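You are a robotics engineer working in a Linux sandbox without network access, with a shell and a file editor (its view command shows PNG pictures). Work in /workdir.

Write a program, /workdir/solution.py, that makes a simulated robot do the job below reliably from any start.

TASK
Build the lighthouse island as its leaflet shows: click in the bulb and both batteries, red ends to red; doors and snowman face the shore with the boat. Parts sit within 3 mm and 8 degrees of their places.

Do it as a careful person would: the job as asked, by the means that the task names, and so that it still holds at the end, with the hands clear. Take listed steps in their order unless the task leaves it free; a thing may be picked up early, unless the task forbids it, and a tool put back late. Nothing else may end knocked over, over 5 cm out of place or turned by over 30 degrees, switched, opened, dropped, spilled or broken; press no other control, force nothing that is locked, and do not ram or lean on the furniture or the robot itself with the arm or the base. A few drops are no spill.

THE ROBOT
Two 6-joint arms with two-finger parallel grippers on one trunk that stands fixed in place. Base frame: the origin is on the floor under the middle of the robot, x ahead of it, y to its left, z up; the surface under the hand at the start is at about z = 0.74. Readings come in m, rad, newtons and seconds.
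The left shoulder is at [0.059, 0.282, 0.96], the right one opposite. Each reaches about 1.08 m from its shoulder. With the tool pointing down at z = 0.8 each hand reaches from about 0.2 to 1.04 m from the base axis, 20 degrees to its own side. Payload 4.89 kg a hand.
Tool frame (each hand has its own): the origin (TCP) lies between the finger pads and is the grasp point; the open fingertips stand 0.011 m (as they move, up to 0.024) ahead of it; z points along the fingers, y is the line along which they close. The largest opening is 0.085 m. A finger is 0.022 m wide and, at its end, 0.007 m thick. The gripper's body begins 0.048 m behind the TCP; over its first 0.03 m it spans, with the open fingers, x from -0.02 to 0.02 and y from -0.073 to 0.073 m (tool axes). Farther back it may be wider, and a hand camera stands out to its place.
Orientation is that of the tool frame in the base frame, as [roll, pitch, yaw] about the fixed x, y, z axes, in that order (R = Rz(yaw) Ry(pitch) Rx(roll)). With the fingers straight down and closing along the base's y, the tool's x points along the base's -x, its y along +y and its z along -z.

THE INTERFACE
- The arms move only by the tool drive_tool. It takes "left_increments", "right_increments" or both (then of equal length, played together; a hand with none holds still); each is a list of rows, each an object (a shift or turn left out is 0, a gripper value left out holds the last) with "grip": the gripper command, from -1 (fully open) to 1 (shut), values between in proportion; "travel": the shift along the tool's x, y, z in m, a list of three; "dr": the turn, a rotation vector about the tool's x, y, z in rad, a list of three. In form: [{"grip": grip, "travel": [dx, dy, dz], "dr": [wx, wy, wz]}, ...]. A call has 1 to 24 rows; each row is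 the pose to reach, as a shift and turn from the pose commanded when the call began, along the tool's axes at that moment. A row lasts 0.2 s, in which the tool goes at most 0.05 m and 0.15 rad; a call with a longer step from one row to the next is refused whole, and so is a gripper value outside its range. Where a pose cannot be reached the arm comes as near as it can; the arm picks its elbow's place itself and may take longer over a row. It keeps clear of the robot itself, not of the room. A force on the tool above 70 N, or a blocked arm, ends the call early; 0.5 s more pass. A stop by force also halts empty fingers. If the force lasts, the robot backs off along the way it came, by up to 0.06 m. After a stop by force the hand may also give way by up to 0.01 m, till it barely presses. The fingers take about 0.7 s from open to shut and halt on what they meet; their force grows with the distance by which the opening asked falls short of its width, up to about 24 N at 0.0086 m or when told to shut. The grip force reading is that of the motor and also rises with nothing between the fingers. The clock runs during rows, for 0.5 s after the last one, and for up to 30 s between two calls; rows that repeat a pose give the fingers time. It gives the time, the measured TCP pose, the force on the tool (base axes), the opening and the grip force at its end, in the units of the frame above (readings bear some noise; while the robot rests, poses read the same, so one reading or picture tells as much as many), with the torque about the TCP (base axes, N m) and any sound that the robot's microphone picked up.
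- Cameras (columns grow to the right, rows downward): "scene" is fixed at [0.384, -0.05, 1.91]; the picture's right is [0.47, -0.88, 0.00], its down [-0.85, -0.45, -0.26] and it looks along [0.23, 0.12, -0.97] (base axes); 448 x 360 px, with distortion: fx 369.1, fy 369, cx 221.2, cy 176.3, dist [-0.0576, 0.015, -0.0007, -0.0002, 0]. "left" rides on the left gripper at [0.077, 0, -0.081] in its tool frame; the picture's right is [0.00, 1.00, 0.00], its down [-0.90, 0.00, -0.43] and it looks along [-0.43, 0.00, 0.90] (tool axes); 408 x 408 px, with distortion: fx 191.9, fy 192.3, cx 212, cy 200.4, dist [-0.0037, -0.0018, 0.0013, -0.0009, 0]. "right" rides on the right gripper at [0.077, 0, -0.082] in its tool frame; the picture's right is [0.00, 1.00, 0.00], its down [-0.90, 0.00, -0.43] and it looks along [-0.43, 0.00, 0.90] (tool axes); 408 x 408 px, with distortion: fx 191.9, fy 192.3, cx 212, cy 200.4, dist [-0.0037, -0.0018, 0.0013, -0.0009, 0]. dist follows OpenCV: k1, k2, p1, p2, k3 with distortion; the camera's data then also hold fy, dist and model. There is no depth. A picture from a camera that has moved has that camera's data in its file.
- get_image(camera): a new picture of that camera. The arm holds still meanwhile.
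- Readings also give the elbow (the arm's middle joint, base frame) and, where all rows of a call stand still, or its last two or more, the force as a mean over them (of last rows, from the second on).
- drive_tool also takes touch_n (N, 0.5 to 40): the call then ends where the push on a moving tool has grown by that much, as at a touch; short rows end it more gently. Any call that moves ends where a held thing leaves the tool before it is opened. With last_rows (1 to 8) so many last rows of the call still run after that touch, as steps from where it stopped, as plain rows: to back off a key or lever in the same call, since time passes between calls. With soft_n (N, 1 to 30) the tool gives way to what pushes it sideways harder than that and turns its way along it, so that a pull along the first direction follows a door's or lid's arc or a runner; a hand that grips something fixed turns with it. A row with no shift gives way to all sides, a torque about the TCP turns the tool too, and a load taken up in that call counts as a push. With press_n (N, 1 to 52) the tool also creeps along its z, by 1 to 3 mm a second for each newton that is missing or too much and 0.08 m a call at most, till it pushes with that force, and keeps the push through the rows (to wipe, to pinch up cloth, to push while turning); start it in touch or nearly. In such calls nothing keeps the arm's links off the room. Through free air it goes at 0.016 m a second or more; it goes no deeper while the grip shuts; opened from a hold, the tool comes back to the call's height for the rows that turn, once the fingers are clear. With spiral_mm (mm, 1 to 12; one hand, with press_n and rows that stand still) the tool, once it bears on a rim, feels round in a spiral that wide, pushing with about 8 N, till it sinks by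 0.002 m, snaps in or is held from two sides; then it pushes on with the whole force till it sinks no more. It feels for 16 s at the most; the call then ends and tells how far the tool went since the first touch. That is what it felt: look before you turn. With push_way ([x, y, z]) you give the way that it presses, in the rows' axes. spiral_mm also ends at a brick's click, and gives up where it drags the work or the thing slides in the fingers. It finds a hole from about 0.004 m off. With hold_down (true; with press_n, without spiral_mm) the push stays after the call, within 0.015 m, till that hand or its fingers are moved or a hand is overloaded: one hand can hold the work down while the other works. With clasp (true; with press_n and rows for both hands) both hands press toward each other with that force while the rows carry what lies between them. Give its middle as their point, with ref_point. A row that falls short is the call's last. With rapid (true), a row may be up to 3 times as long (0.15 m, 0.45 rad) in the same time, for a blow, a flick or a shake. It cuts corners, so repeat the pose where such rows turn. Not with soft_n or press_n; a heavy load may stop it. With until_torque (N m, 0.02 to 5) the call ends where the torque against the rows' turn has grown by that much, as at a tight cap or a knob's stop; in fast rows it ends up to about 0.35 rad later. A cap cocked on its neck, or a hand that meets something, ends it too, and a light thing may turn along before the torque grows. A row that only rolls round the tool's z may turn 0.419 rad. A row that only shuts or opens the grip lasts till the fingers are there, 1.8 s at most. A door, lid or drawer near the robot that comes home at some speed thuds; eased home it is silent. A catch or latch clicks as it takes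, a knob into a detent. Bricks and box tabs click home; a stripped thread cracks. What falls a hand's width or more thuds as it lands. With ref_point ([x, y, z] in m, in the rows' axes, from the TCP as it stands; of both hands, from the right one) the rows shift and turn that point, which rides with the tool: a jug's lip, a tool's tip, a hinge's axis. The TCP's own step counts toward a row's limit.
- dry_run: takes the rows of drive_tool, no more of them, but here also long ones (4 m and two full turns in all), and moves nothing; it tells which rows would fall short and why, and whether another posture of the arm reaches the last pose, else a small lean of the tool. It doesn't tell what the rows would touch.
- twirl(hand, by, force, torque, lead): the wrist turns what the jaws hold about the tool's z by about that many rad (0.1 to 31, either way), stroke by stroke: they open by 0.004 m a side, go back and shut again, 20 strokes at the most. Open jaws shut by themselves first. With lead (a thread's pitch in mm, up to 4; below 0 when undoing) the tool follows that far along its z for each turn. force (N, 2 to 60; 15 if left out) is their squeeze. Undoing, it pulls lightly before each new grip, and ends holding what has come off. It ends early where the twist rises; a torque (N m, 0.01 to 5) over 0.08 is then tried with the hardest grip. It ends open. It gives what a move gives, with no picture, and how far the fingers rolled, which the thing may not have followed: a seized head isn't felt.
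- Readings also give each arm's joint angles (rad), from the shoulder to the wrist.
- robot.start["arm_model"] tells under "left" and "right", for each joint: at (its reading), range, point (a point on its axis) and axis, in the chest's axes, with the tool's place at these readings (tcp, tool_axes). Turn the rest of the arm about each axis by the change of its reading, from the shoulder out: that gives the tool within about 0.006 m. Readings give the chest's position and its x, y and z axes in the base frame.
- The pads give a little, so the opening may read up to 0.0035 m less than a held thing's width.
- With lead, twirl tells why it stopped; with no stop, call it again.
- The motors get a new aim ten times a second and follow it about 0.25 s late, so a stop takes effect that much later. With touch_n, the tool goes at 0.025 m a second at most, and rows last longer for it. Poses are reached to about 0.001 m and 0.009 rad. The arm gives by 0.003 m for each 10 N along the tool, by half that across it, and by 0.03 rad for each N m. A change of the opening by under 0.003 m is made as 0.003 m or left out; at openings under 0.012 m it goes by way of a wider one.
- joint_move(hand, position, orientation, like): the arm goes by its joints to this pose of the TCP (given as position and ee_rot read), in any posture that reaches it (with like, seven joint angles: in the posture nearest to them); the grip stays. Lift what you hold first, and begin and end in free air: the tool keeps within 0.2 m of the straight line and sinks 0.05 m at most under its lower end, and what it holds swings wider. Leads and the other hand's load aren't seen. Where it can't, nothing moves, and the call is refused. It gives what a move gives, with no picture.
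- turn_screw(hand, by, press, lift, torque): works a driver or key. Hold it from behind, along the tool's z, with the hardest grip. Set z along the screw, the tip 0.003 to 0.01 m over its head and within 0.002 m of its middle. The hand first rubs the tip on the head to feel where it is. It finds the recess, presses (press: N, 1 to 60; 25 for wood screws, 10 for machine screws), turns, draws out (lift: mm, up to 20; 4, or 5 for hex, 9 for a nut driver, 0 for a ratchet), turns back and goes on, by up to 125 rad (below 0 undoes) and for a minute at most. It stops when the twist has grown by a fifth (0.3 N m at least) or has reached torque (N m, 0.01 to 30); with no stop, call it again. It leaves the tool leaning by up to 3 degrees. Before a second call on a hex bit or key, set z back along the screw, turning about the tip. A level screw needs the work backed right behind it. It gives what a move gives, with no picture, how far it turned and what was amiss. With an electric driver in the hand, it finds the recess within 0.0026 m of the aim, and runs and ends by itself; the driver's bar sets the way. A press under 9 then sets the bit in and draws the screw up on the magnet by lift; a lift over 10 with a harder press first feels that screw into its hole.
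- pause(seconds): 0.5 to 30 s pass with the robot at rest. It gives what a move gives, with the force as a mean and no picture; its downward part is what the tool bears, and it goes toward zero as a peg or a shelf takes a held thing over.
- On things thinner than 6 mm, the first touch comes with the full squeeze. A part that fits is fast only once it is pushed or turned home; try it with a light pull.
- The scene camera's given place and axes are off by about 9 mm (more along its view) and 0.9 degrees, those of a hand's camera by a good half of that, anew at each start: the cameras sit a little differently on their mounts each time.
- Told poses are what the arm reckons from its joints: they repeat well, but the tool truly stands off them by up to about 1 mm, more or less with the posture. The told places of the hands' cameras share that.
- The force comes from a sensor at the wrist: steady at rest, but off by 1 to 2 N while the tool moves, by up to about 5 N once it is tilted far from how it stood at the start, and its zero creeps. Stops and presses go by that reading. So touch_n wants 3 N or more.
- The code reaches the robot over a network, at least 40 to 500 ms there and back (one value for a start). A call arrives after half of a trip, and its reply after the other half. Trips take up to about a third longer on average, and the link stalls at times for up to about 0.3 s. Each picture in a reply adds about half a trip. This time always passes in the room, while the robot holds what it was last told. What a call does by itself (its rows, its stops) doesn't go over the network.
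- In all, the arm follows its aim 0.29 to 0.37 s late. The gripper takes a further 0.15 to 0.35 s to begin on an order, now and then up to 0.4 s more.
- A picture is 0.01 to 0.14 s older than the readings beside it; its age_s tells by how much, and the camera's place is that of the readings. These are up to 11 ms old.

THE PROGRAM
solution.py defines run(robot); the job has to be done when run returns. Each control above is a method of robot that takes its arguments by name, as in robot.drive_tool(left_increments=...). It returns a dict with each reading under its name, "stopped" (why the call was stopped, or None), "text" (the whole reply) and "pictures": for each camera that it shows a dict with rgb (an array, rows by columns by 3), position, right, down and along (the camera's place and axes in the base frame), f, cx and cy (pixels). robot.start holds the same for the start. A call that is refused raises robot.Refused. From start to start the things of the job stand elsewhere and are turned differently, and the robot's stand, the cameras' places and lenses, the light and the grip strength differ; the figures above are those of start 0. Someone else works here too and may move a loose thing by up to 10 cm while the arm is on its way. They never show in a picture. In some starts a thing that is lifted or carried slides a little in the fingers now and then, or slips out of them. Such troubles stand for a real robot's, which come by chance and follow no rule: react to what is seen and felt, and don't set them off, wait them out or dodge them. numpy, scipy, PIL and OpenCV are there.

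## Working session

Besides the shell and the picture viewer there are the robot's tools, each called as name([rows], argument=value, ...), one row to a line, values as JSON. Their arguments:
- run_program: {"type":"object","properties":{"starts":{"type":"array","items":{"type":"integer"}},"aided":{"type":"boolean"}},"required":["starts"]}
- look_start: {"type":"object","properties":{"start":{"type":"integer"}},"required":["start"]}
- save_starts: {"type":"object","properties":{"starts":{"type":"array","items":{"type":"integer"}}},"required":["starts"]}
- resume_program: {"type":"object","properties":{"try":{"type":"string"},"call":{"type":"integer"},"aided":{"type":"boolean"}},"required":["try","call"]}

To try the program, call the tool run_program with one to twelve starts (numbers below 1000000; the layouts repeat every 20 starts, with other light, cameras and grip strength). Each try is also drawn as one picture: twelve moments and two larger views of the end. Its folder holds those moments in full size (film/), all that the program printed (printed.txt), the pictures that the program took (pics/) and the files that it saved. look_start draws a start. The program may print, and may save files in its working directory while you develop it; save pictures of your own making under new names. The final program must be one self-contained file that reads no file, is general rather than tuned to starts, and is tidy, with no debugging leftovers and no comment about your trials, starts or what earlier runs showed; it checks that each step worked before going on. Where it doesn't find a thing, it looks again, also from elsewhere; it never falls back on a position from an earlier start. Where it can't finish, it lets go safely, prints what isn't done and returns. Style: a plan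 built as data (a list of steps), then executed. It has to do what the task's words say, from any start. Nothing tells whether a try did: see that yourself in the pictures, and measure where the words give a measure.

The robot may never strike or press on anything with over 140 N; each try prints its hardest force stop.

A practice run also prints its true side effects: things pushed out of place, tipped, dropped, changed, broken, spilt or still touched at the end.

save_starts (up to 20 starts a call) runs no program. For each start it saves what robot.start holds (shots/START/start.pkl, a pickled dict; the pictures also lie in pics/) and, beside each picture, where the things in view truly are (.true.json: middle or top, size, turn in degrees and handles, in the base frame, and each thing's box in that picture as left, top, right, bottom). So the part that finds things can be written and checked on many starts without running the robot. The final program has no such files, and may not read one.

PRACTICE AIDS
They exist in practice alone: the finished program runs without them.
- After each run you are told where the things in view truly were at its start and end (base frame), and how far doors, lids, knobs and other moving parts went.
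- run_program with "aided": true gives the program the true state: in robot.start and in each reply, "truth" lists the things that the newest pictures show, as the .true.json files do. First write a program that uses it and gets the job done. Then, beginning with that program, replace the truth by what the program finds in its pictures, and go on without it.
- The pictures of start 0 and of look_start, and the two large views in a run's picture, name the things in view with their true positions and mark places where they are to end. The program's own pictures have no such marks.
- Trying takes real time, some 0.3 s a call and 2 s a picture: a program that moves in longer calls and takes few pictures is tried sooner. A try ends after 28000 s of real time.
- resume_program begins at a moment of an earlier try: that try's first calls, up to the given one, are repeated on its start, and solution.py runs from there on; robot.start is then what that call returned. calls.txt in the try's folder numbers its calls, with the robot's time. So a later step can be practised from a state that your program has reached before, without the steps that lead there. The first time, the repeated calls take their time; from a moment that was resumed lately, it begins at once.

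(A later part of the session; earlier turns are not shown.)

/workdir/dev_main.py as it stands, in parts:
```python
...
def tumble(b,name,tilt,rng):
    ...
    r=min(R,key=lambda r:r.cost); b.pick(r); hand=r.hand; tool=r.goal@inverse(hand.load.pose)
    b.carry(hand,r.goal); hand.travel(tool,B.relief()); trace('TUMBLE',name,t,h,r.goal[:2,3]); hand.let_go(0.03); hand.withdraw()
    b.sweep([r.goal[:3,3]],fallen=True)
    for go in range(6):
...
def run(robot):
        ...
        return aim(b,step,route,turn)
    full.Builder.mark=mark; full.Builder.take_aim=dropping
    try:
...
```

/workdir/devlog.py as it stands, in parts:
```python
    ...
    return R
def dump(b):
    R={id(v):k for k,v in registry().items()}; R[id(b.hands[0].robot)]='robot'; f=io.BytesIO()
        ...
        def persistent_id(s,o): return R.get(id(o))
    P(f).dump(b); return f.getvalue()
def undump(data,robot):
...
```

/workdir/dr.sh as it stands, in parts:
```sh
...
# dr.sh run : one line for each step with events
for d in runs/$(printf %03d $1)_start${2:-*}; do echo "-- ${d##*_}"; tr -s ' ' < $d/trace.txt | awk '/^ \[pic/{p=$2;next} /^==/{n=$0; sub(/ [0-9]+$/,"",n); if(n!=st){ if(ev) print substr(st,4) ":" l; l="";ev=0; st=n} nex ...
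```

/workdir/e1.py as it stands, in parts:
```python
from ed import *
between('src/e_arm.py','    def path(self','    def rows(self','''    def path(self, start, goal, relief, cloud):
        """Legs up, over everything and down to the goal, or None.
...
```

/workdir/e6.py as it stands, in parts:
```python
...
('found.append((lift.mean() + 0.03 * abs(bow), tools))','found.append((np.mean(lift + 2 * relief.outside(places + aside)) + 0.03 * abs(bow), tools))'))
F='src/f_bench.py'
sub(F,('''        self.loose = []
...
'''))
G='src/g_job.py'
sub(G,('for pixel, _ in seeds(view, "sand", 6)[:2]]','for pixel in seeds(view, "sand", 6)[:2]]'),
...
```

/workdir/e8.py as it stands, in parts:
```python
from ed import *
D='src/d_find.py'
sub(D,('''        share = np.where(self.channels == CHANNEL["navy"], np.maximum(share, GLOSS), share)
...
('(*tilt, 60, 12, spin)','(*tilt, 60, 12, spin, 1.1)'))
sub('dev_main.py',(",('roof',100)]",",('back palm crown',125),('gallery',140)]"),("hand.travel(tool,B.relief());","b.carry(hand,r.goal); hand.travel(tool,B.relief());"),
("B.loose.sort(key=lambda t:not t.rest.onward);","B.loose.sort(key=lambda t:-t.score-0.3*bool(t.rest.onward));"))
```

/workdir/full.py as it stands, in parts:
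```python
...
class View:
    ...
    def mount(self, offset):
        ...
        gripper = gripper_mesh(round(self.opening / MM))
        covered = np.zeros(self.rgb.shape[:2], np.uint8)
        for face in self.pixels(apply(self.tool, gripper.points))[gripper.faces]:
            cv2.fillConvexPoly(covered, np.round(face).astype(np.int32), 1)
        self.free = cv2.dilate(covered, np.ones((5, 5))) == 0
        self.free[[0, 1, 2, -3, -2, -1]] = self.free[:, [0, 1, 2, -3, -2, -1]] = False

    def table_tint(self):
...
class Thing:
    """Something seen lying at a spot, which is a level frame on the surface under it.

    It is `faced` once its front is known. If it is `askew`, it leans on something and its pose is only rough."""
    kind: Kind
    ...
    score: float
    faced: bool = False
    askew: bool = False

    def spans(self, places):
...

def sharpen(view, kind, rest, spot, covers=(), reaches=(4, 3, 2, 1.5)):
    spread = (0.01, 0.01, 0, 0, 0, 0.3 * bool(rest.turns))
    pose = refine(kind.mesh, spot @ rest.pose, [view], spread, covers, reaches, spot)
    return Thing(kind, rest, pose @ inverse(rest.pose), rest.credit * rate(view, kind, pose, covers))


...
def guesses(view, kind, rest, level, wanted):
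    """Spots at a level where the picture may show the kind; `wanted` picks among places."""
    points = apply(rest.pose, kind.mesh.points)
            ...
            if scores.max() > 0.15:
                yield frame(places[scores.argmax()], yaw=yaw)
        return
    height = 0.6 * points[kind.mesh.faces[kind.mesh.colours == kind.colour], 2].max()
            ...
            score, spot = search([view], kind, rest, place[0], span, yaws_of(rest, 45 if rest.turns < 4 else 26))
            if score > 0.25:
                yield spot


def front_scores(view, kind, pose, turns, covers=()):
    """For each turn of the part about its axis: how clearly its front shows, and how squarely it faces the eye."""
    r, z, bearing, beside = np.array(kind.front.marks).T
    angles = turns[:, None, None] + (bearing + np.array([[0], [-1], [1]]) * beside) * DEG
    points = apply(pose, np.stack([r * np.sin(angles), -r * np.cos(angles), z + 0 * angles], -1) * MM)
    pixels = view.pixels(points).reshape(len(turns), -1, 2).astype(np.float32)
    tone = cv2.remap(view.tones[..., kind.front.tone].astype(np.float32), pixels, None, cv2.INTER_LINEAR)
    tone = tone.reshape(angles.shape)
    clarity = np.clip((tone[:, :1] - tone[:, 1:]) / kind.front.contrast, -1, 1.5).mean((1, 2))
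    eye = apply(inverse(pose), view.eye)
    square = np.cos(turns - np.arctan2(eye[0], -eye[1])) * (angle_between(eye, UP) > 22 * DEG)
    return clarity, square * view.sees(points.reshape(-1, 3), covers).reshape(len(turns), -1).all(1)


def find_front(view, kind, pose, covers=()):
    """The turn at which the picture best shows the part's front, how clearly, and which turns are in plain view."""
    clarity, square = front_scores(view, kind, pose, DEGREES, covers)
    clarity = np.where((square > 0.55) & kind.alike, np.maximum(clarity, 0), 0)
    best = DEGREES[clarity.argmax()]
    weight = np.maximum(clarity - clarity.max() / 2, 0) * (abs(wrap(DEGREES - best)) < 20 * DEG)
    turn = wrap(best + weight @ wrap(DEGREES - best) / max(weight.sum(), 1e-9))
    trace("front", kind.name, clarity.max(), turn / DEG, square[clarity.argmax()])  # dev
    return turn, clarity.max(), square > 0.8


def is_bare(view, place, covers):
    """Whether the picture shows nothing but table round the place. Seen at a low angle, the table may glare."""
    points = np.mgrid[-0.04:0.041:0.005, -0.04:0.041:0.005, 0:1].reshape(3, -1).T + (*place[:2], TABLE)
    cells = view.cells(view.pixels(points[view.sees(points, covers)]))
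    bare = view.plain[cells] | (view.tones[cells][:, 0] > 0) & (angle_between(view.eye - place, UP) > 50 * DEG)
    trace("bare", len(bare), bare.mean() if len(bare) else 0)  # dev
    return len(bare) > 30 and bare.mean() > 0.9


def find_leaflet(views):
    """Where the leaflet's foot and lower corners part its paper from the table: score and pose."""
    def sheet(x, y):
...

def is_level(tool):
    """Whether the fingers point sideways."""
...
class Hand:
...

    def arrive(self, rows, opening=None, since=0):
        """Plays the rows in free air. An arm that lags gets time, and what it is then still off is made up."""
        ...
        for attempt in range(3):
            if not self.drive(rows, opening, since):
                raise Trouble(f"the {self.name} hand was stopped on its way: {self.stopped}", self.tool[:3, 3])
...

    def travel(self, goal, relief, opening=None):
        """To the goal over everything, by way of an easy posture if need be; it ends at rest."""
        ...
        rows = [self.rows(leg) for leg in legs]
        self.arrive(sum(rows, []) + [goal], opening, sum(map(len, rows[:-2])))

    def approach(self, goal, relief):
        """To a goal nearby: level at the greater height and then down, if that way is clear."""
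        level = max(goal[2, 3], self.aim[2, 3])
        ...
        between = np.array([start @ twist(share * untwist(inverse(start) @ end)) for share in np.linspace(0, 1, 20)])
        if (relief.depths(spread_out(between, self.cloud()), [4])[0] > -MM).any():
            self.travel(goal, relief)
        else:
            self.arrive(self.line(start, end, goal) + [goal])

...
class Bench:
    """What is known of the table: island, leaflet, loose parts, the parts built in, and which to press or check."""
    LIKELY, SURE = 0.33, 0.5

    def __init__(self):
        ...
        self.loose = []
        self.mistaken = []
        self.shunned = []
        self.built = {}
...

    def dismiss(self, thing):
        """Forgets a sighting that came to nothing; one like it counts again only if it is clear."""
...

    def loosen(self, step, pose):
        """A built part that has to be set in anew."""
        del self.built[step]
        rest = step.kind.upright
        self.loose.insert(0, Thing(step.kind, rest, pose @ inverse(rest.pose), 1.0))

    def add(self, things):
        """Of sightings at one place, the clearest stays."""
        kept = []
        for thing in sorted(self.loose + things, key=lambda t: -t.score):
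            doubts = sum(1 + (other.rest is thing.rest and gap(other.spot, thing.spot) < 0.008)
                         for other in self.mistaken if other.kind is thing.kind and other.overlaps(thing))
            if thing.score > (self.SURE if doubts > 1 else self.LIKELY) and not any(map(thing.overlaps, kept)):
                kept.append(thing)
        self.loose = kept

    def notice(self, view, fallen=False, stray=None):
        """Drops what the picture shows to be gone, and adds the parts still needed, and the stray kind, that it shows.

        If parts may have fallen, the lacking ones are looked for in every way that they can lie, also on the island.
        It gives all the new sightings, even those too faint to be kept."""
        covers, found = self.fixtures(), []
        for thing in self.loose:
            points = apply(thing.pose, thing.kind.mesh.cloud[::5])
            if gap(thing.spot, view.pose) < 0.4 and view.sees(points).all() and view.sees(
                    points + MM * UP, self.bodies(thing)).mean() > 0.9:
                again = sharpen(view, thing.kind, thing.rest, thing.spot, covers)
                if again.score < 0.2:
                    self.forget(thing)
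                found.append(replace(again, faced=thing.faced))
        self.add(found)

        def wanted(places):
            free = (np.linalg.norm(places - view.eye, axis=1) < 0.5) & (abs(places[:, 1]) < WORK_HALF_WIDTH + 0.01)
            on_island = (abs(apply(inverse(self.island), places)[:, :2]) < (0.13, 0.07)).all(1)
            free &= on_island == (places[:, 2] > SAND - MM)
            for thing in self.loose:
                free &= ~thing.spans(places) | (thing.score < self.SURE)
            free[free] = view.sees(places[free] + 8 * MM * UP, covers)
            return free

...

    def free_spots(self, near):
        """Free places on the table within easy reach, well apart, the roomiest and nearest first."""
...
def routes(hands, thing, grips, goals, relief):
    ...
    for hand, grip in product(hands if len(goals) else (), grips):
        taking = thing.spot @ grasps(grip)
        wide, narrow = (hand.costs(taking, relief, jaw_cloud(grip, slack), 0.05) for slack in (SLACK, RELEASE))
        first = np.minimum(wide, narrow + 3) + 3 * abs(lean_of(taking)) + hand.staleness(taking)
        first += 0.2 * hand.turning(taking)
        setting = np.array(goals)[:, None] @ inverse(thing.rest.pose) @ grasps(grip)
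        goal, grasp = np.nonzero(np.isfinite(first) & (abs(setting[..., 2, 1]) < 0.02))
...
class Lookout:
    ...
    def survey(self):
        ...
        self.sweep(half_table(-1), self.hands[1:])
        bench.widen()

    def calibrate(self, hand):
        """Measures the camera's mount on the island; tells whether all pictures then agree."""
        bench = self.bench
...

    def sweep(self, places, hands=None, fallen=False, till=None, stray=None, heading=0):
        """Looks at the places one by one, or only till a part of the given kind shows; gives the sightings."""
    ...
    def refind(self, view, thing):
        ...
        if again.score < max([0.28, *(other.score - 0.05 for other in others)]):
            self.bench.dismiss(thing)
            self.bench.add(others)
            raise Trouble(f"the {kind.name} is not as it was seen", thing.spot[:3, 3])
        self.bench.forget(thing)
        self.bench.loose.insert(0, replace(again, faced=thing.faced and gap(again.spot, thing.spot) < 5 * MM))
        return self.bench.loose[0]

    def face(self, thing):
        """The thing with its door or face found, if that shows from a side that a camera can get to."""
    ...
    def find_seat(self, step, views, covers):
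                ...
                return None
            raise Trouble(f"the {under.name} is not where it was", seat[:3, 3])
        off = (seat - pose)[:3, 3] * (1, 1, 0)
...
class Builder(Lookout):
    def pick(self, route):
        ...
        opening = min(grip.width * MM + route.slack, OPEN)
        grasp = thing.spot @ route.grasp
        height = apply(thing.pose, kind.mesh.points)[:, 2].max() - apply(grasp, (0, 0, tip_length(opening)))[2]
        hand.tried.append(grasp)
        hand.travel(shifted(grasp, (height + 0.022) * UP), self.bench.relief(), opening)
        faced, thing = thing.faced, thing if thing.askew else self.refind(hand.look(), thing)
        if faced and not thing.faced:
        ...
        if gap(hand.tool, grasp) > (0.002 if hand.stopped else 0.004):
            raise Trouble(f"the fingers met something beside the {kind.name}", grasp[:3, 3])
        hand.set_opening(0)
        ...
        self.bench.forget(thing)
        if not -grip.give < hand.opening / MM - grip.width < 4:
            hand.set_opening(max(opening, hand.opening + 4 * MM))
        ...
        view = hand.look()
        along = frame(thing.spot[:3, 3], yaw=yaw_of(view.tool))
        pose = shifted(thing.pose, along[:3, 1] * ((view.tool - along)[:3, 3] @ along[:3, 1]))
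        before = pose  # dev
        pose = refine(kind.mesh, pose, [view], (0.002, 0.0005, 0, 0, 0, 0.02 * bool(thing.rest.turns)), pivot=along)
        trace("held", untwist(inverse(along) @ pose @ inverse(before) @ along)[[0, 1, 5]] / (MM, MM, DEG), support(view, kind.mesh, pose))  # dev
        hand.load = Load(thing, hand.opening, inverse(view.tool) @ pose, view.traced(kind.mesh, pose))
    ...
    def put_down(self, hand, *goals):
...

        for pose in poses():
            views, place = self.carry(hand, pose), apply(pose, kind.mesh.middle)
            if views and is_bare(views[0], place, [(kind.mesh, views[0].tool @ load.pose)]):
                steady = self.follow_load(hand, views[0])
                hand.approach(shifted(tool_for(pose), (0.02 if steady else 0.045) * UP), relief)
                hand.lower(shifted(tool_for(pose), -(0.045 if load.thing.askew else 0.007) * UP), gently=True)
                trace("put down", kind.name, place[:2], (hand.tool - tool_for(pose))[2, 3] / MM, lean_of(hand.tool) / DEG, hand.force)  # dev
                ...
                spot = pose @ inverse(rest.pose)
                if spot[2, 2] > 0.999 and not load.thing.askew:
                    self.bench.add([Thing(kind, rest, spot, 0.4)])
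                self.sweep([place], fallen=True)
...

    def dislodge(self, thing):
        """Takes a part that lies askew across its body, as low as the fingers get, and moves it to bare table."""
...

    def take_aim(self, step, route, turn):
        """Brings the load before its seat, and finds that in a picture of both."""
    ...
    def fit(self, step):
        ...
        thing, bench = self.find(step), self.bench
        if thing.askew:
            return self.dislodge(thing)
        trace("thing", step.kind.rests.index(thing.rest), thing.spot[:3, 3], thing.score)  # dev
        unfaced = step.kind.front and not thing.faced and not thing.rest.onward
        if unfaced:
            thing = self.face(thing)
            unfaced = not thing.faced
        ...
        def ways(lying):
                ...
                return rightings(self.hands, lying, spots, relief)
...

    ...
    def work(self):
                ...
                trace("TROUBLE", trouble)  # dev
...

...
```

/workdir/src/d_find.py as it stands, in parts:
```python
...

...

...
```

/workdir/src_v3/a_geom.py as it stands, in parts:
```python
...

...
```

```bash
cd /workdir && python - <<'E'
from ed import *
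sub('src/c_view.py',
("""        covered = np.zeros(self.rgb.shape[:2], np.uint8)
        for face in self.pixels(apply(self.tool, gripper.points))[gripper.faces]:
            cv2.fillConvexPoly(covered, np.round(face).astype(np.int32), 1)
        self.free = cv2.dilate(covered, np.ones((5, 5))) == 0
        self.free[[0, 1, 2, -3, -2, -1]] = self.free[:, [0, 1, 2, -3, -2, -1]] = False
""","""        self.free = np.pad(np.ones(self.size[::-1] - 6, bool), 3)
        self.ignore(gripper, self.tool, gripper.colours)

    def ignore(self, mesh, pose, colours):
        \"\"\"Leaves out the pixels on those faces of the mesh that have one of the colours.\"\"\"
        covered = np.zeros(self.free.shape, np.uint8)
        for face in self.pixels(apply(pose, mesh.points))[mesh.faces[np.isin(mesh.colours, colours)]]:
            cv2.fillConvexPoly(covered, np.round(face).astype(np.int32), 1)
        self.free &= cv2.dilate(covered, np.ones((5, 5))) == 0
"""))
sub('src/d_find.py',
('''    """Something seen lying at a spot, which is a level frame on the surface under it.

    It is `faced` once its front is known. If it is `askew`, it leans on something and its pose is only rough."""''',
'''    """Something seen lying at a spot: a frame under it, which is level unless the thing leans on something.

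    It is `trusted` once it is known to be what it seems, and `faced` once its front is known."""'''),
("""    faced: bool = False
    askew: bool = False
""","""    trusted: bool = False
    faced: bool = False

    @property
    def askew(self):
        return self.spot[2, 2] < 0.9999
"""),
("""def sharpen(view, kind, rest, spot, covers=(), reaches=(4, 3, 2, 1.5)):
    spread = (0.01, 0.01, 0, 0, 0, 0.3 * bool(rest.turns))
    pose = refine(kind.mesh, spot @ rest.pose, [view], spread, covers, reaches, spot)
    return Thing(kind, rest, pose @ inverse(rest.pose), rest.credit * rate(view, kind, pose, covers))
""","""def sharpen(views, thing, covers=(), reaches=(4, 3, 2, 1.5), tilt=0.0):
    \"\"\"The thing fitted to the edges in the pictures, and rated by the best two; it may rise and tip if given a tilt.\"\"\"
    kind, rest = thing.kind, thing.rest
    spread = (0.01, 0.01, 0.03 * tilt, tilt, tilt, 0.3 * bool(rest.turns))
    pose = refine(kind.mesh, thing.pose, views, spread, covers, reaches, thing.spot)
    score = np.mean(sorted(rate(view, kind, pose, covers) for view in views)[-2:])
    return replace(thing, spot=pose @ inverse(rest.pose), score=rest.credit * score)
"""),
('''    """Spots at a level where the picture may show the kind; `wanted` picks among places."""''',
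 '''    """Things of the kind that the picture may show at a level; `wanted` picks among places."""'''),
("""                yield frame(places[scores.argmax()], yaw=yaw)
""","""                yield Thing(kind, rest, frame(places[scores.argmax()], yaw=yaw), scores.max())
"""),
("""            if score > 0.25:
                yield spot

""","""            if score > 0.25:
                yield Thing(kind, rest, spot, score)


def tumble(views, kind, rest, middle, chance):
    \"\"\"Things near a point, shifted and tipped every way till their colours agree best with the pictures.\"\"\"
    def rated(spot):
        stencils = [Stencil(view, kind, spot @ rest.pose, 12) for view in views]
        match = np.mean([stencil.match(stencil.points) for stencil in stencils])
        return Thing(kind, rest, spot, match - 0.08 * angle_between(spot[:3, 2], UP))

    pivot = frame(apply(rest.pose, kind.mesh.middle))
    best = [rated(frame(middle, yaw=yaw) @ inverse(pivot)) for yaw in yaws_of(rest, 20)]
    for scale in 0.85 ** np.arange(14):
        best = sorted(best, key=lambda t: -t.score)[:4]
        best += [rated(thing.spot @ pivot @ twist(step) @ inverse(pivot)) for thing in best
                 for step in scale * chance.normal(0, (0.007, 0.007, 0.007, 0.3, 0.3, 0.3), (28 // len(best), 6))]
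    return sorted(best, key=lambda t: -t.score)[:3]


def identify(views, sighting, covers):
    \"\"\"What pictures from several sides show at a sighting: the kind in any rest, lying level or else askew.\"\"\"
    def near(places):
        return np.linalg.norm((places - sighting.spot[:3, 3])[:, :2], axis=1) < 0.04

    kind, chance = sighting.kind, np.random.default_rng(0)
    for view, (mesh, pose) in product(views, covers):
        view.ignore(mesh, pose, [] if mesh is ISLAND.mesh else kind.mesh.colours)
    level = [thing for view, rest, height in product(views, kind.rests, (TABLE, SAND))
             for thing in sorted(guesses(view, kind, rest, height, near), key=lambda t: -t.score)[:2]]
    askew = level + [sighting]
    if not len(kind.mesh.hoops):
        first = tumble(views, kind, sighting.rest, apply(sighting.pose, kind.mesh.middle), chance)[0]
        askew = [thing for rest in kind.rests
                 for thing in tumble(views, kind, rest, apply(first.pose, kind.mesh.middle), chance)]
    found = [sharpen(views, thing, covers, (5, 4, 3, 2, 1.5, 1.5), tilt)
             for things, tilt in ((level + [sighting], 0), (askew, 0.2)) for thing in things]
    identify.found = found  # dev
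    return max(found, key=lambda t: t.score - 0.06 * t.askew - 0.1 * angle_between(t.spot[:3, 2], UP))

"""))
sub('src/e_arm.py',
("""def is_level(tool):""","""def levelled(tool):
    \"\"\"The tool turned about its pads till its closing line is level.\"\"\"
    pads = frame((0, 0, 0.018))
    return tool_pose((tool @ pads)[:3, 3], yaw_of(tool), lean_of(tool)) @ inverse(pads)


def is_level(tool):"""),
("""    def arrive(self, rows, opening=None, since=0):""","""    def arrive(self, rows, opening=None, since=0, **options):"""),
("""            if not self.drive(rows, opening, since):""","""            if not self.drive(rows, opening, since, **options):"""),
('''        """To a goal nearby: level at the greater height and then down, if that way is clear."""''',
 '''        """To a goal nearby, slowly and stopping at a touch: level and then down, if that way is clear."""'''),
("""[4])[0] > -MM).any():
            self.travel(goal, relief)
        else:
            self.arrive(self.line(start, end, goal) + [goal])""","""[4])[0] > -7 * MM).any():
            self.travel(goal, relief, touch_n=7)
        else:
            self.arrive(self.line(start, end, goal) + [goal], touch_n=7)"""),
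("""    def travel(self, goal, relief, opening=None):""","""    def travel(self, goal, relief, opening=None, **options):"""),
("""opening, sum(map(len, rows[:-2])))""","""opening, sum(map(len, rows[:-2])), **options)"""),
)
between('src/f_bench.py','    def dismiss(self','    def free_spots','''    def loosen(self, step, pose):
        """A built part that has to be set in anew."""
        del self.built[step]
        rest = step.kind.upright
        self.add([Thing(step.kind, rest, pose @ inverse(rest.pose), self.SURE)])

    def add(self, things):
        """Of sightings at one place the clearest stays; where one came to nothing before, it has to be sure."""
        kept = []
        for thing in sorted(self.loose + things, key=lambda t: -t.score - 0.2 * t.trusted):
            suspect = any(other.kind is thing.kind and other.overlaps(thing) for other in self.mistaken)
            least = 0 if thing.trusted else self.SURE if suspect else self.LIKELY
            if thing.score > least and not any(map(thing.overlaps, kept)):
                kept.append(thing)
        self.loose = kept

    def notice(self, view, fallen=False, stray=None):
        """Drops what the picture shows to be gone, and adds the parts still needed, and the stray kind, that it shows.

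        If parts may have fallen, the lacking ones are looked for in every way that they can lie, also on the island."""
        covers, found = self.fixtures(), []
        for thing in self.loose:
            points = apply(thing.pose, thing.kind.mesh.cloud[::5])
            if gap(thing.spot, view.pose) < 0.4 and view.sees(points).all() and view.sees(
                    points + MM * UP, self.bodies(thing)).mean() > 0.9:
                again = sharpen([view], thing, covers)
                if again.score < 0.2:
                    self.forget(thing)
                else:
                    found.append(again)
        self.add(found)

        def wanted(places):
            free = (np.linalg.norm(places - view.eye, axis=1) < 0.5) & (abs(places[:, 1]) < WORK_HALF_WIDTH + 0.01)
            on_island = (abs(apply(inverse(self.island), places)[:, :2]) < (0.13, 0.07)).all(1)
            free &= on_island == (places[:, 2] > SAND - MM)
            for thing in self.loose:
                free &= ~thing.spans(places) | (thing.score < self.SURE)
            free[free] = view.sees(places[free] + 8 * MM * UP, covers)
            return free

        kinds = dict.fromkeys(step.kind for step in PLAN if step not in self.built or step.kind is stray)
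        lost = [*self.lacking(self.SURE), stray] if fallen else []
        found = [sharpen([view], thing, covers) for kind in kinds
                 for rest, level in (product(kind.rests, (TABLE, SAND)) if kind in lost else [(kind.rests[0], TABLE)])
                 for thing in guesses(view, kind, rest, level, wanted)]
        self.add(found)
        self.hints = [thing for thing in found if thing.kind in lost and thing.score > self.FAINT]

    def nearest(self, kind):
        """The loose part of the kind that lies nearest to the island, or None."""
        return min((t for t in self.loose if t.kind is kind), key=lambda t: gap(t.spot, self.island), default=None)

    def hint(self, kind):
        """The clearest faint sighting of the kind in the last picture, where nothing is known to be or not to be."""
        known = self.loose + [thing for thing in self.mistaken if thing.kind is kind]
        return max((t for t in self.hints if t.kind is kind and not any(map(t.overlaps, known))),
                   key=lambda t: t.score, default=None)

''')
sub('src/f_bench.py',
("    LIKELY, SURE = 0.33, 0.5","    FAINT, LIKELY, SURE, PLAIN = 0.16, 0.33, 0.5, 0.7"),
("""        self.mistaken = []
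""","""        self.hints = []
        self.mistaken = []
"""),
("""        taking = thing.spot @ grasps(grip)
""","""        taking = thing.spot @ grasps(grip)
        roll, taking = abs(taking[:, 2, 1]), np.array(list(map(levelled, taking)))
"""),
("""        first += 0.2 * hand.turning(taking)
""","""        first += 0.2 * hand.turning(taking) + np.where(roll < 0.45, 15 * roll, np.inf)
"""))
between('src/g_job.py','    def sweep(self','    def face(self','''    def sweep(self, places, hands=None, fallen=False, stray=None, heading=0):
        """Looks at the places one by one."""
        for x, y, *_ in places:
            for back in (0, 0.04, 0.08, 0.12, 0.16):
                view = self.look_at(np.array([x - back, y, TABLE]), 0.28, hands,
                                    yaws=(heading + np.array([0, 15, -15])) * DEG)
                if view:
                    self.bench.notice(view, fallen, stray)
                    break

    def places(self):
        """Places from which pictures cover the whole work area, the handiest first."""
        near, side = self.active.tool[:2, 3], self.active.side
        return sorted([self.bench.island[:2, 3], *half_table(1), *half_table(-1), *NEAR_RIM],
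                      key=lambda place: np.linalg.norm(place - near) + (place[1] * side < -0.1))

    def study(self, sighting):
        """Looks at a doubtful sighting from three sides, and notes what really lies there."""
        bench, middle = self.bench, apply(sighting.pose, sighting.kind.mesh.middle)
        views = [self.look_at(middle, 0.17, leans=(15, 25, 5, -8), yaws=(heading + np.arange(-45, 46, 15)) * DEG)
                 for heading in (-120, 0, 120)]
        views = [view for view in views if view]
        thing = identify(views, sighting, bench.bodies(sighting)) if views else sighting
        trace("study", thing.kind.name, len(views), thing.kind.rests.index(thing.rest), thing.spot[:3, 3], angle_between(thing.spot[:3, 2], UP) / DEG, thing.score)  # dev
        self.studied(sighting, views, thing)  # dev
        bench.loose = [other for other in bench.loose if other is not sighting]
        if thing.score > bench.LIKELY:
            bench.add([replace(thing, trusted=True)])
        else:
            bench.mistaken.append(sighting)

    def studied(self, *a): pass  # dev
    def find(self, step):
        """The step's part. While one of its kind is lacking, it is looked for from three sides, and on its seat."""
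        kind, bench = step.kind, self.bench
        searches = [(place, heading) for heading in (0, 90, -90) for place in self.places()]
        seat = [Thing(kind, kind.upright, bench.island @ step.seat @ inverse(kind.upright.pose), 0)]
        while True:
            thing, lacking = bench.nearest(kind), kind in bench.lacking(0)
            if thing and not thing.trusted and thing.score < bench.PLAIN:
                self.study(thing)
            elif lacking and bench.hint(kind):
                self.study(bench.hint(kind))
            elif lacking and searches:
                place, heading = searches.pop(0)
                self.sweep([place], fallen=True, heading=heading)
            elif lacking and seat:
                self.study(seat.pop())
            elif thing:
                return thing
            else:
                raise Missing(f"no {kind.name} is to be seen")

    def refind(self, view, thing):
        """The thing as a close picture shows it; trouble if it is no longer there or lies another way."""
        kind, rest, starts = thing.kind, thing.rest, [thing]
        if not len(kind.mesh.hoops) and not thing.askew:
            spot = settle([view], kind, rest, thing.spot, 0.012, 15 * DEG * bool(rest.turns))[1]
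            starts.append(replace(thing, spot=spot))
        again = max((sharpen([view], start, self.bench.bodies(thing), (6, 4, 3, 2, 1.5, 1.5)) for start in starts),
                    key=lambda t: t.score)
        trace("refind", kind.name, again.score, (again.spot - thing.spot)[:2, 3] / MM, wrap(yaw_of(again.spot) - yaw_of(thing.spot)) / DEG)  # dev
        self.bench.forget(thing)
        if again.score < max(0.25, 0.55 * thing.score):
            raise Trouble(f"the {kind.name} is not as it was seen", thing.spot[:3, 3])
        again.faced &= gap(again.spot, thing.spot) < 5 * MM
        again.trusted = True
        self.bench.add([again])
        return again

''')
between('src/g_job.py','    def dislodge(self','    def take_aim','')
sub('src/g_job.py',
("""        bench.widen()
""","""        bench.widen()
        for thing in bench.loose:
            thing.trusted = thing.score > 0.45
"""),
("""            raise Trouble(f"the {under.name} is not where it was", seat[:3, 3])""","""            bench.doubted.add(under)
            raise Trouble(f"the {under.name} is not where it was", seat[:3, 3])"""),
("""        grasp = thing.spot @ route.grasp
        height =""","""        grasp = levelled(thing.spot @ route.grasp)
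        height ="""),
("""thing if thing.askew else self.refind(hand.look(), thing)""","""self.refind(hand.look(), thing)"""),
("""        grasp = thing.spot @ route.grasp
        hand.drive(hand.line(shifted(grasp, (height + 0.012) * UP), grasp), touch_n=7)
        if gap(hand.tool, grasp) > (0.002 if hand.stopped else 0.004):
""","""        grasp = levelled(thing.spot @ route.grasp)
        hand.drive(hand.line(shifted(grasp, (height + 0.012) * UP), grasp), touch_n=7)
        self.bench.forget(thing)
        if gap(hand.tool, grasp) > (0.002 if hand.stopped and not thing.askew else 0.004):
"""),
("""        self.bench.forget(thing)
        if not -grip.give""","""        if not -grip.give"""),
("""            raise Trouble(f"the fingers met something""","""            hand.withdraw()
            raise Trouble(f"the fingers met something"""),
("""        along = frame(thing.spot[:3, 3], yaw=yaw_of(view.tool))
        pose = shifted(thing.pose, along[:3, 1] * ((view.tool - along)[:3, 3] @ along[:3, 1]))
""","""        spot = grasp @ inverse(route.grasp)
        along = frame(spot[:3, 3], yaw=yaw_of(view.tool))
        pose = shifted(spot @ thing.rest.pose, along[:3, 1] * ((view.tool - along)[:3, 3] @ along[:3, 1]))
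"""),
("""        pose = refine(kind.mesh, pose, [view], (0.002, 0.0005, 0, 0, 0, 0.02 * bool(thing.rest.turns)), pivot=along)
""","""        spread = (0.002, 0.0005, 0.002 * thing.askew, 0, 0.05 * thing.askew, 0.02 * bool(thing.rest.turns))
        pose = refine(kind.mesh, pose, [view], spread, pivot=along)
"""),
("""        for pose in poses():
            views, place = self.carry(hand, pose), apply(pose, kind.mesh.middle)
            if views and is_bare(views[0], place, [(kind.mesh, views[0].tool @ load.pose)]):
""","""        for count, pose in enumerate(poses()):
            views, place = self.carry(hand, pose), apply(pose, kind.mesh.middle)
            if views and (count > 3 or is_bare(views[0], place, [(kind.mesh, views[0].tool @ load.pose)])):
"""),
("""-(0.045 if load.thing.askew else 0.007) * UP""","""-0.007 * UP"""),
("""                if spot[2, 2] > 0.999 and not load.thing.askew:
""","""                if spot[2, 2] > 0.9999:
"""),
("""        if thing.askew:
            return self.dislodge(thing)
""",""),
("""        if unfaced:
            thing = self.face(thing)""","""        if unfaced and not thing.askew:
            thing = self.face(thing)"""),
("""            return list(routes(self.hands, lying, lying.rest.finals, goals, relief))""",
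 """            return [] if lying.askew else list(routes(self.hands, lying, lying.rest.finals, goals, relief))"""),
("""                bench.dismiss(thing)
                raise Trouble(f"the {step.kind.name} cannot be got at")""","""                bench.forget(thing)
                raise Trouble(f"the {step.kind.name} cannot be got at", thing.spot[:3, 3])"""),
("""                if trouble.place is not None:
                    places.append(trouble.place)
                    if np.linalg.norm((trouble.place - bench.island[:3, 3])[:2]) < 0.17:
                        bench.doubt()
""","""                if trouble.place is not None:
                    places.append(trouble.place)
"""),
)
sub('dev_main.py',
("""    full.Builder.mark=mark;""","""    def studied(b,sighting,views,thing):
        states['study%d'%(len(robot.log)-1)]=(len(robot.log)-1,dump(b,(b,sighting,len(views),thing)))
    full.Builder.studied=studied
    full.Builder.mark=mark;"""))
sub('devlog.py',("def dump(b):","def dump(b,what=None):"),("P(f).dump(b);","P(f).dump(what or b);"))
E
grep -n "\.best(\|dismiss\|sharpen(\|till" src/*.py; ./build.sh; python -m pyflakes full.py
```

```text
src/a_geom.py:185:        """How far each unit ray from the eye goes till it meets a face, and which."""
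src/d_find.py:78:    """The spot shifted by up to `span` and turned by up to `turn` till the colours agree best."""
src/d_find.py:109:def sharpen(views, thing, covers=(), reaches=(4, 3, 2, 1.5), tilt=0.0):
src/d_find.py:153:    """Things near a point, shifted and tipped every way till their colours agree best with the pictures."""
src/d_find.py:183:    found = [sharpen(views, thing, covers, (5, 4, 3, 2, 1.5, 1.5), tilt)
src/e_arm.py:18:    """The tool turned about its pads till its closing line is level."""
src/e_arm.py:241:        """Plays the rows in free air. An arm that lags gets time, and what it is then still off is made up."""
src/e_arm.py:261:        """Slowly straight down till it touches or is at the goal."""
src/f_bench.py:80:        """Drops what the picture shows to be gone, and adds the parts still needed, and the stray kind, that it shows.
src/f_bench.py:88:                again = sharpen([view], thing, covers)
src/f_bench.py:106:        found = [sharpen([view], thing, covers) for kind in kinds
src/g_job.py:245:        again = max((sharpen([view], start, self.bench.bodies(thing), (6, 4, 3, 2, 1.5, 1.5)) for start in starts),
src/g_job.py:484:        """Presses the part with shut fingers till it has clicked."""
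src/g_job.py:580:        """Takes the steps in order, each till it is done and checked. After trouble it looks at what has changed."""
src/g_job.py:608:        """Puts down what is still held and takes both hands away from the work."""
python3.13: No module named pyflakes
```

```bash
cd /workdir && python - <<'E'
from ed import *
sub('src/f_bench.py',
('''        """Of sightings at one place the clearest stays; where one came to nothing before, it has to be sure."""''',
 '''        """Of sightings at one place, the clearest stays."""'''),
("""            suspect = any(other.kind is thing.kind and other.overlaps(thing) for other in self.mistaken)
            least = 0 if thing.trusted else self.SURE if suspect else self.LIKELY
""","""            least = 0 if thing.trusted else self.PLAIN if self.refuted(thing) else self.LIKELY
"""),
("""    def add(self, things):""",'''    def refuted(self, thing):
        """Whether such a sighting has come to nothing twice."""
        return sum(other.kind is thing.kind and other.overlaps(thing) for other in self.mistaken) > 1

    def add(self, things):'''),
('''        """The clearest faint sighting of the kind in the last picture, where nothing is known to be or not to be."""
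        known = self.loose + [thing for thing in self.mistaken if thing.kind is kind]
        return max((t for t in self.hints if t.kind is kind and not any(map(t.overlaps, known))),
                   key=lambda t: t.score, default=None)
''','''        """The clearest faint sighting of the kind in the last picture that nothing accounts for, or None."""
        hints = [t for t in self.hints if t.kind is kind and not self.refuted(t) and not any(map(t.overlaps, self.loose))]
        return max(hints, key=lambda t: t.score, default=None)
'''))
sub('src/g_job.py',
("""                 for heading in (-120, 0, 120)]""","""                 for heading in np.array([-120, 0, 120]) + 60 * (len(bench.mistaken) % 2)]"""),
("""        bench.loose = [other for other in bench.loose if other is not sighting]
""","""        bench.loose = [other for other in bench.loose if other is not sighting]
        bench.hints = [other for other in bench.hints if not other.overlaps(sighting)]
"""),
("""        bench, goes, places = self.bench, Counter(), []
        while bench.undone() and max(goes.values(), default=0) < 16:
            step = bench.undone()[0]
""","""        bench, goes, places, changed = self.bench, Counter(), [], False
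        while (bench.undone() or changed) and max(goes.values(), default=0) < 16:
            if not bench.undone():
                bench.doubt()
                changed = False
            step = bench.undone()[0]
"""),
("""                    self.fit(step)
""","""                    changed = True
                    self.fit(step)
"""),
('''        """Takes the steps in order, each till it is done and checked. After trouble it looks at what has changed."""''',
'''        """Takes the steps in order, each till it is done and checked, and then checks the whole once more.

        After trouble it looks at what has changed."""'''),
("""        if not builder.bench.undone():
            builder.bench.doubt()
            builder.work()
""",""))
sub('dr.sh',('''/^askew/{l=l" A("$(NF-1)","$NF")";ev=1}''','''/^study/{l=l" ST("int($(NF-1))"d,"$NF")";ev=1}'''))
E
./build.sh; python -c "import full"; cat > t53.py <<'E'
# offline trial of identify on old pictures
from dev import *
import time,sys
D=rlog(22,9); b=state(D,'@241'); 
V=[pic(D,i,b) for i in (161,169,185)]
t=Thing(WIDE,WIDE.rests[0],frame((0.73,0.18,TABLE)),0.4)
t0=time.time(); r=identify(V,t,b.bench.bodies(t)); print(time.time()-t0)
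for x in sorted(identify.found,key=lambda t:-t.score)[:8]: print(x.kind.rests.index(x.rest),apply(x.pose,x.kind.mesh.middle),angle_between(x.spot[:3,2],UP)/DEG,x.score)
grid([overlay(v,[r.body],330,covers=b.bench.fixtures()) for v in V],3)
E
python t53.py
```

```text
10.47504186630249
0 [0.724 0.171 0.772] 24.267193025613317 0.4521399875592209
0 [0.724 0.171 0.771] 22.87473892488718 0.424858104574648
0 [0.724 0.172 0.78 ] 0.0 0.35170518266862516
0 [0.724 0.172 0.769] 6.146032754792951 0.34941046069417114
0 [0.723 0.172 0.78 ] 0.0 0.32058262905735
0 [0.721 0.173 0.756] 0.0 0.29797541484168555
0 [0.721 0.173 0.756] 0.0 0.29638160054538626
2 [0.724 0.168 0.76 ] 12.294568571629377 0.2914108775028324
```

View /workdir/v/a.png

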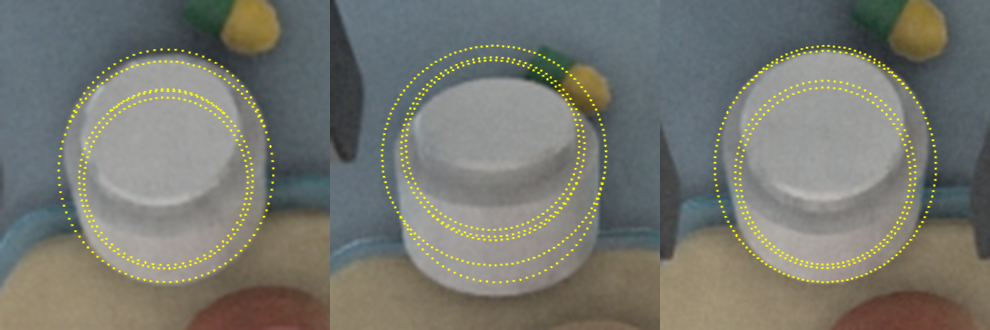

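```bash
cd /workdir && cat > t54.py <<'E'
from dev import *
import time,sys
D=rlog(22,9); b=state(D,'@241'); 
V=[pic(D,i,b) for i in (161,169,185)]
for v in V: print(v.eye)
k=WIDE; rest=k.rests[0]; piv=frame(k.mesh.middle)
def col(spot,n=12):
    S=[Stencil(v,k,spot,n) for v in V]; return np.array([s.match(s.points) for s in S])
out=[]
for tilt in (0,15,30,45,60):
  for h in range(0,360,45) if tilt else (0,):
    spot=frame((0.724,0.173,0.770))@twist((0,0,0,-np.sin(h*DEG)*tilt*DEG,np.cos(h*DEG)*tilt*DEG,0))@inverse(piv)
    t=sharpen(V,Thing(k,rest,spot,0),b.bench.fixtures(),(5,4,3,2,1.5,1.5),0.2)
    out.append((t.score,tilt,h,col(spot).round(2),col(t.spot).round(2),angle_between(t.spot[:3,2],UP)/DEG,apply(t.pose,k.mesh.middle),t))
for o in sorted(out,key=lambda o:-o[0])[:6]: print(*o[:-1])
t=max(out,key=lambda o:o[0])[-1]
A=[overlay(v,[t.body],300,covers=b.bench.fixtures()) for v in V]
for v in V:
    w=View.__new__(View); w.__dict__.update(v.__dict__); w.rgb=np.dstack([v.shares[...,CHANNEL['white']]*255]*3); A.append(overlay(w,[t.body],300))
grid(A,3)
t0=time.time(); [col(t.spot) for _ in range(50)]; print((time.time()-t0)/50)
E
python t54.py
```

```text
[0.726 0.198 0.934]
[0.729 0.138 0.91 ]
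[0.724 0.191 0.913]
0.7574740098006121 45 90 [0.8  0.8  0.77] [0.81 0.8  0.78] 38.74607080586205 [0.724 0.173 0.77 ]
0.7574682227293288 30 90 [0.81 0.79 0.78] [0.81 0.8  0.78] 38.734451680409926 [0.724 0.173 0.77 ]
0.5145659588580334 15 90 [0.78 0.75 0.76] [0.81 0.76 0.77] 27.97747464710914 [0.724 0.171 0.772]
0.4791045351178883 60 90 [0.77 0.71 0.71] [0.82 0.74 0.8 ] 54.34918446270133 [0.724 0.174 0.769]
0.4681061682415266 15 45 [0.78 0.72 0.75] [0.83 0.77 0.76] 25.265712747438233 [0.724 0.171 0.772]
0.44993949804416145 45 45 [0.77 0.71 0.75] [0.76 0.72 0.75] 41.033496219708766 [0.726 0.173 0.77 ]
0.0028831624984741212
```

View /workdir/v/a.png

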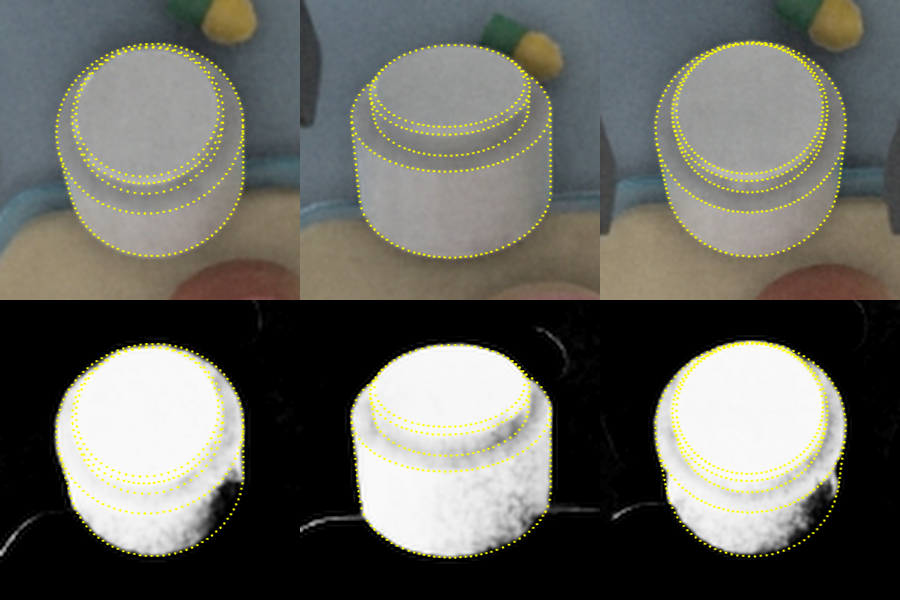

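```bash
cd /workdir && python - <<'E'
from ed import *
sub('src/a_geom.py',
("""        ways = (points - eye) @ pose[:3, :3]
        return self.cast(apply(inverse(pose), eye), unit(ways))[0] < np.linalg.norm(ways, axis=1) - 0.6 * MM
""","""        ways, eye = (points - eye) @ pose[:3, :3], apply(inverse(pose), eye)
        hidden = unit(ways) @ (self.middle - eye) > np.sqrt(max(((self.middle - eye) ** 2).sum() - self.radius ** 2, 0))
        if hidden.any():
            ways = ways[hidden]
            hidden[hidden] = self.cast(eye, unit(ways))[0] < np.linalg.norm(ways, axis=1) - 0.6 * MM
        return hidden
"""),
("""        self.middle = (self.points.min(0) + self.points.max(0)) / 2
""","""        self.middle = (self.points.min(0) + self.points.max(0)) / 2
        self.radius = np.linalg.norm(self.points - self.middle, axis=1).max()
"""))
between('src/d_find.py','def tumble(','def front_scores','''def tumble(things, rated, spread, scales, chance):
    """The best thing that comes of shifting and tipping the best ones at random, less and less."""
    pivot = frame(apply(things[0].rest.pose, things[0].kind.mesh.middle))
    best = [rated(thing) for thing in things]
    for scale, keep, tries in scales:
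        best = sorted(best, key=lambda t: -t.merit)[:keep]
        best += [rated(replace(thing, spot=thing.spot @ pivot @ twist(step) @ inverse(pivot)))
                 for thing in best for step in scale * chance.normal(0, spread, (tries, 6))]
    return max(best, key=lambda t: t.merit)


def find_askew(views, kind, rest, middle, covers):
    """The kind near a point, tipped any way from its rest: first by its colours, if it has any, then by its edges."""
    def by_colours(thing):
        stencils = [Stencil(view, kind, thing.pose, 12) for view in views]
        return replace(thing, score=np.mean([stencil.match(stencil.points) for stencil in stencils]))

    def by_edges(thing):
        return sharpen(views, thing, covers, (7, 5, 3.5, 2.5, 1.5), 0.2)

    chance, pivot = np.random.default_rng(0), frame(apply(rest.pose, kind.mesh.middle))
    things = [Thing(kind, rest, frame(middle, yaw=yaw) @ inverse(pivot), 0) for yaw in yaws_of(rest, 20)]
    if not len(kind.mesh.hoops):
        things = [tumble(things, by_colours, [0.007] * 3 + [0.3] * 3, [(0.85 ** k, 4, 7) for k in range(14)], chance)]
    return tumble(things, by_edges, [0.001] * 3 + [0.25] * 3, [(1, 1, 8), (1, 2, 3), (0.6, 1, 4)], chance)


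def identify(views, sighting, covers):
    """What pictures from several sides show at a sighting: the kind in any rest, lying level or else askew."""
    def near(places):
        return np.linalg.norm((places - sighting.spot[:3, 3])[:, :2], axis=1) < 0.04

    kind = sighting.kind
    for view, (mesh, pose) in product(views, covers):
        view.ignore(mesh, pose, [] if mesh is ISLAND.mesh else kind.mesh.colours)
    level = [thing for view, rest, height in product(views, kind.rests, (TABLE, SAND))
             for thing in sorted(guesses(view, kind, rest, height, near), key=lambda t: -t.score)[:2]]
    best = max((sharpen(views, thing, covers, (5, 4, 3, 2, 1.5)) for thing in [sighting, *level]), key=lambda t: t.merit)
    identify.found = [best]  # dev
    for rest in kind.rests:
        if best.score < 0.6 * best.rest.credit:
            askew = find_askew(views, kind, rest, apply(best.pose, kind.mesh.middle), covers)
            identify.found.append(askew)  # dev
            best = max(best, askew, key=lambda t: t.merit)
    return best


''')
sub('src/d_find.py',("""    def spans(self""",'''    @property
    def merit(self):
        """Its score, less what it takes to believe that it leans."""
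        return self.score - 0.06 * self.askew - 0.05 * angle_between(self.spot[:3, 2], UP)

    def spans(self'''))
E
./build.sh; python t53.py; python -c "
import cProfile,pstats
cProfile.run(open('t53.py').read(),'/tmp/p'); pstats.Stats('/tmp/p').sort_stats('cumtime').print_stats(22)" | tail -26 | cut -c1-130
```

```text
5.1272292137146
0 [0.724 0.173 0.77 ] 38.73492940231066 0.7597336434187532
0 [0.724 0.172 0.78 ] 0.0 0.3522679581854098

   ncalls  tottime  percall  cumtime  percall filename:lineno(function)
    525/1    0.008    0.000    6.524    6.524 {built-in method builtins.exec}
        1    0.000    0.000    5.810    5.810 /workdir/full.py:927(identify)
       38    0.001    0.000    3.957    0.104 /workdir/full.py:857(sharpen)
        1    0.000    0.000    3.318    3.318 /workdir/full.py:911(find_askew)
        2    0.007    0.004    3.318    1.659 /workdir/full.py:900(tumble)
       38    0.000    0.000    3.206    0.084 /workdir/full.py:688(refine)
       38    0.051    0.001    3.205    0.084 /workdir/full.py:660(fit_edges)
      687    0.096    0.000    2.918    0.004 /workdir/full.py:597(outline)
     3400    1.022    0.000    2.320    0.001 /workdir/full.py:185(cast)
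37322/29384    0.009    0.000    2.171    0.000 {built-in method builtins.max}
       19    0.000    0.000    2.107    0.111 /workdir/full.py:917(by_edges)
       20    0.000    0.000    1.851    0.093 /workdir/full.py:937(<genexpr>)
      687    0.105    0.000    1.620    0.002 /workdir/full.py:591(sees)
    15072    0.194    0.000    1.433    0.000 /workdir/full.py:196(hides)
43198/36379    0.018    0.000    1.392    0.000 {built-in method builtins.sorted}
     1290    0.119    0.000    1.245    0.001 /workdir/full.py:788(__init__)
      372    0.006    0.000    1.174    0.003 /workdir/full.py:913(by_colours)
      687    0.024    0.000    1.015    0.001 /workdir/full.py:619(rim)
    13600    0.370    0.000    0.831    0.000 /workdir/full.py:191(<genexpr>)
      152    0.001    0.000    0.747    0.005 /workdir/full.py:862(<genexpr>)
      114    0.002    0.000    0.746    0.007 /workdir/full.py:845(rate)
      684    0.158    0.000    0.672    0.001 /workdir/full.py:627(snap)
```

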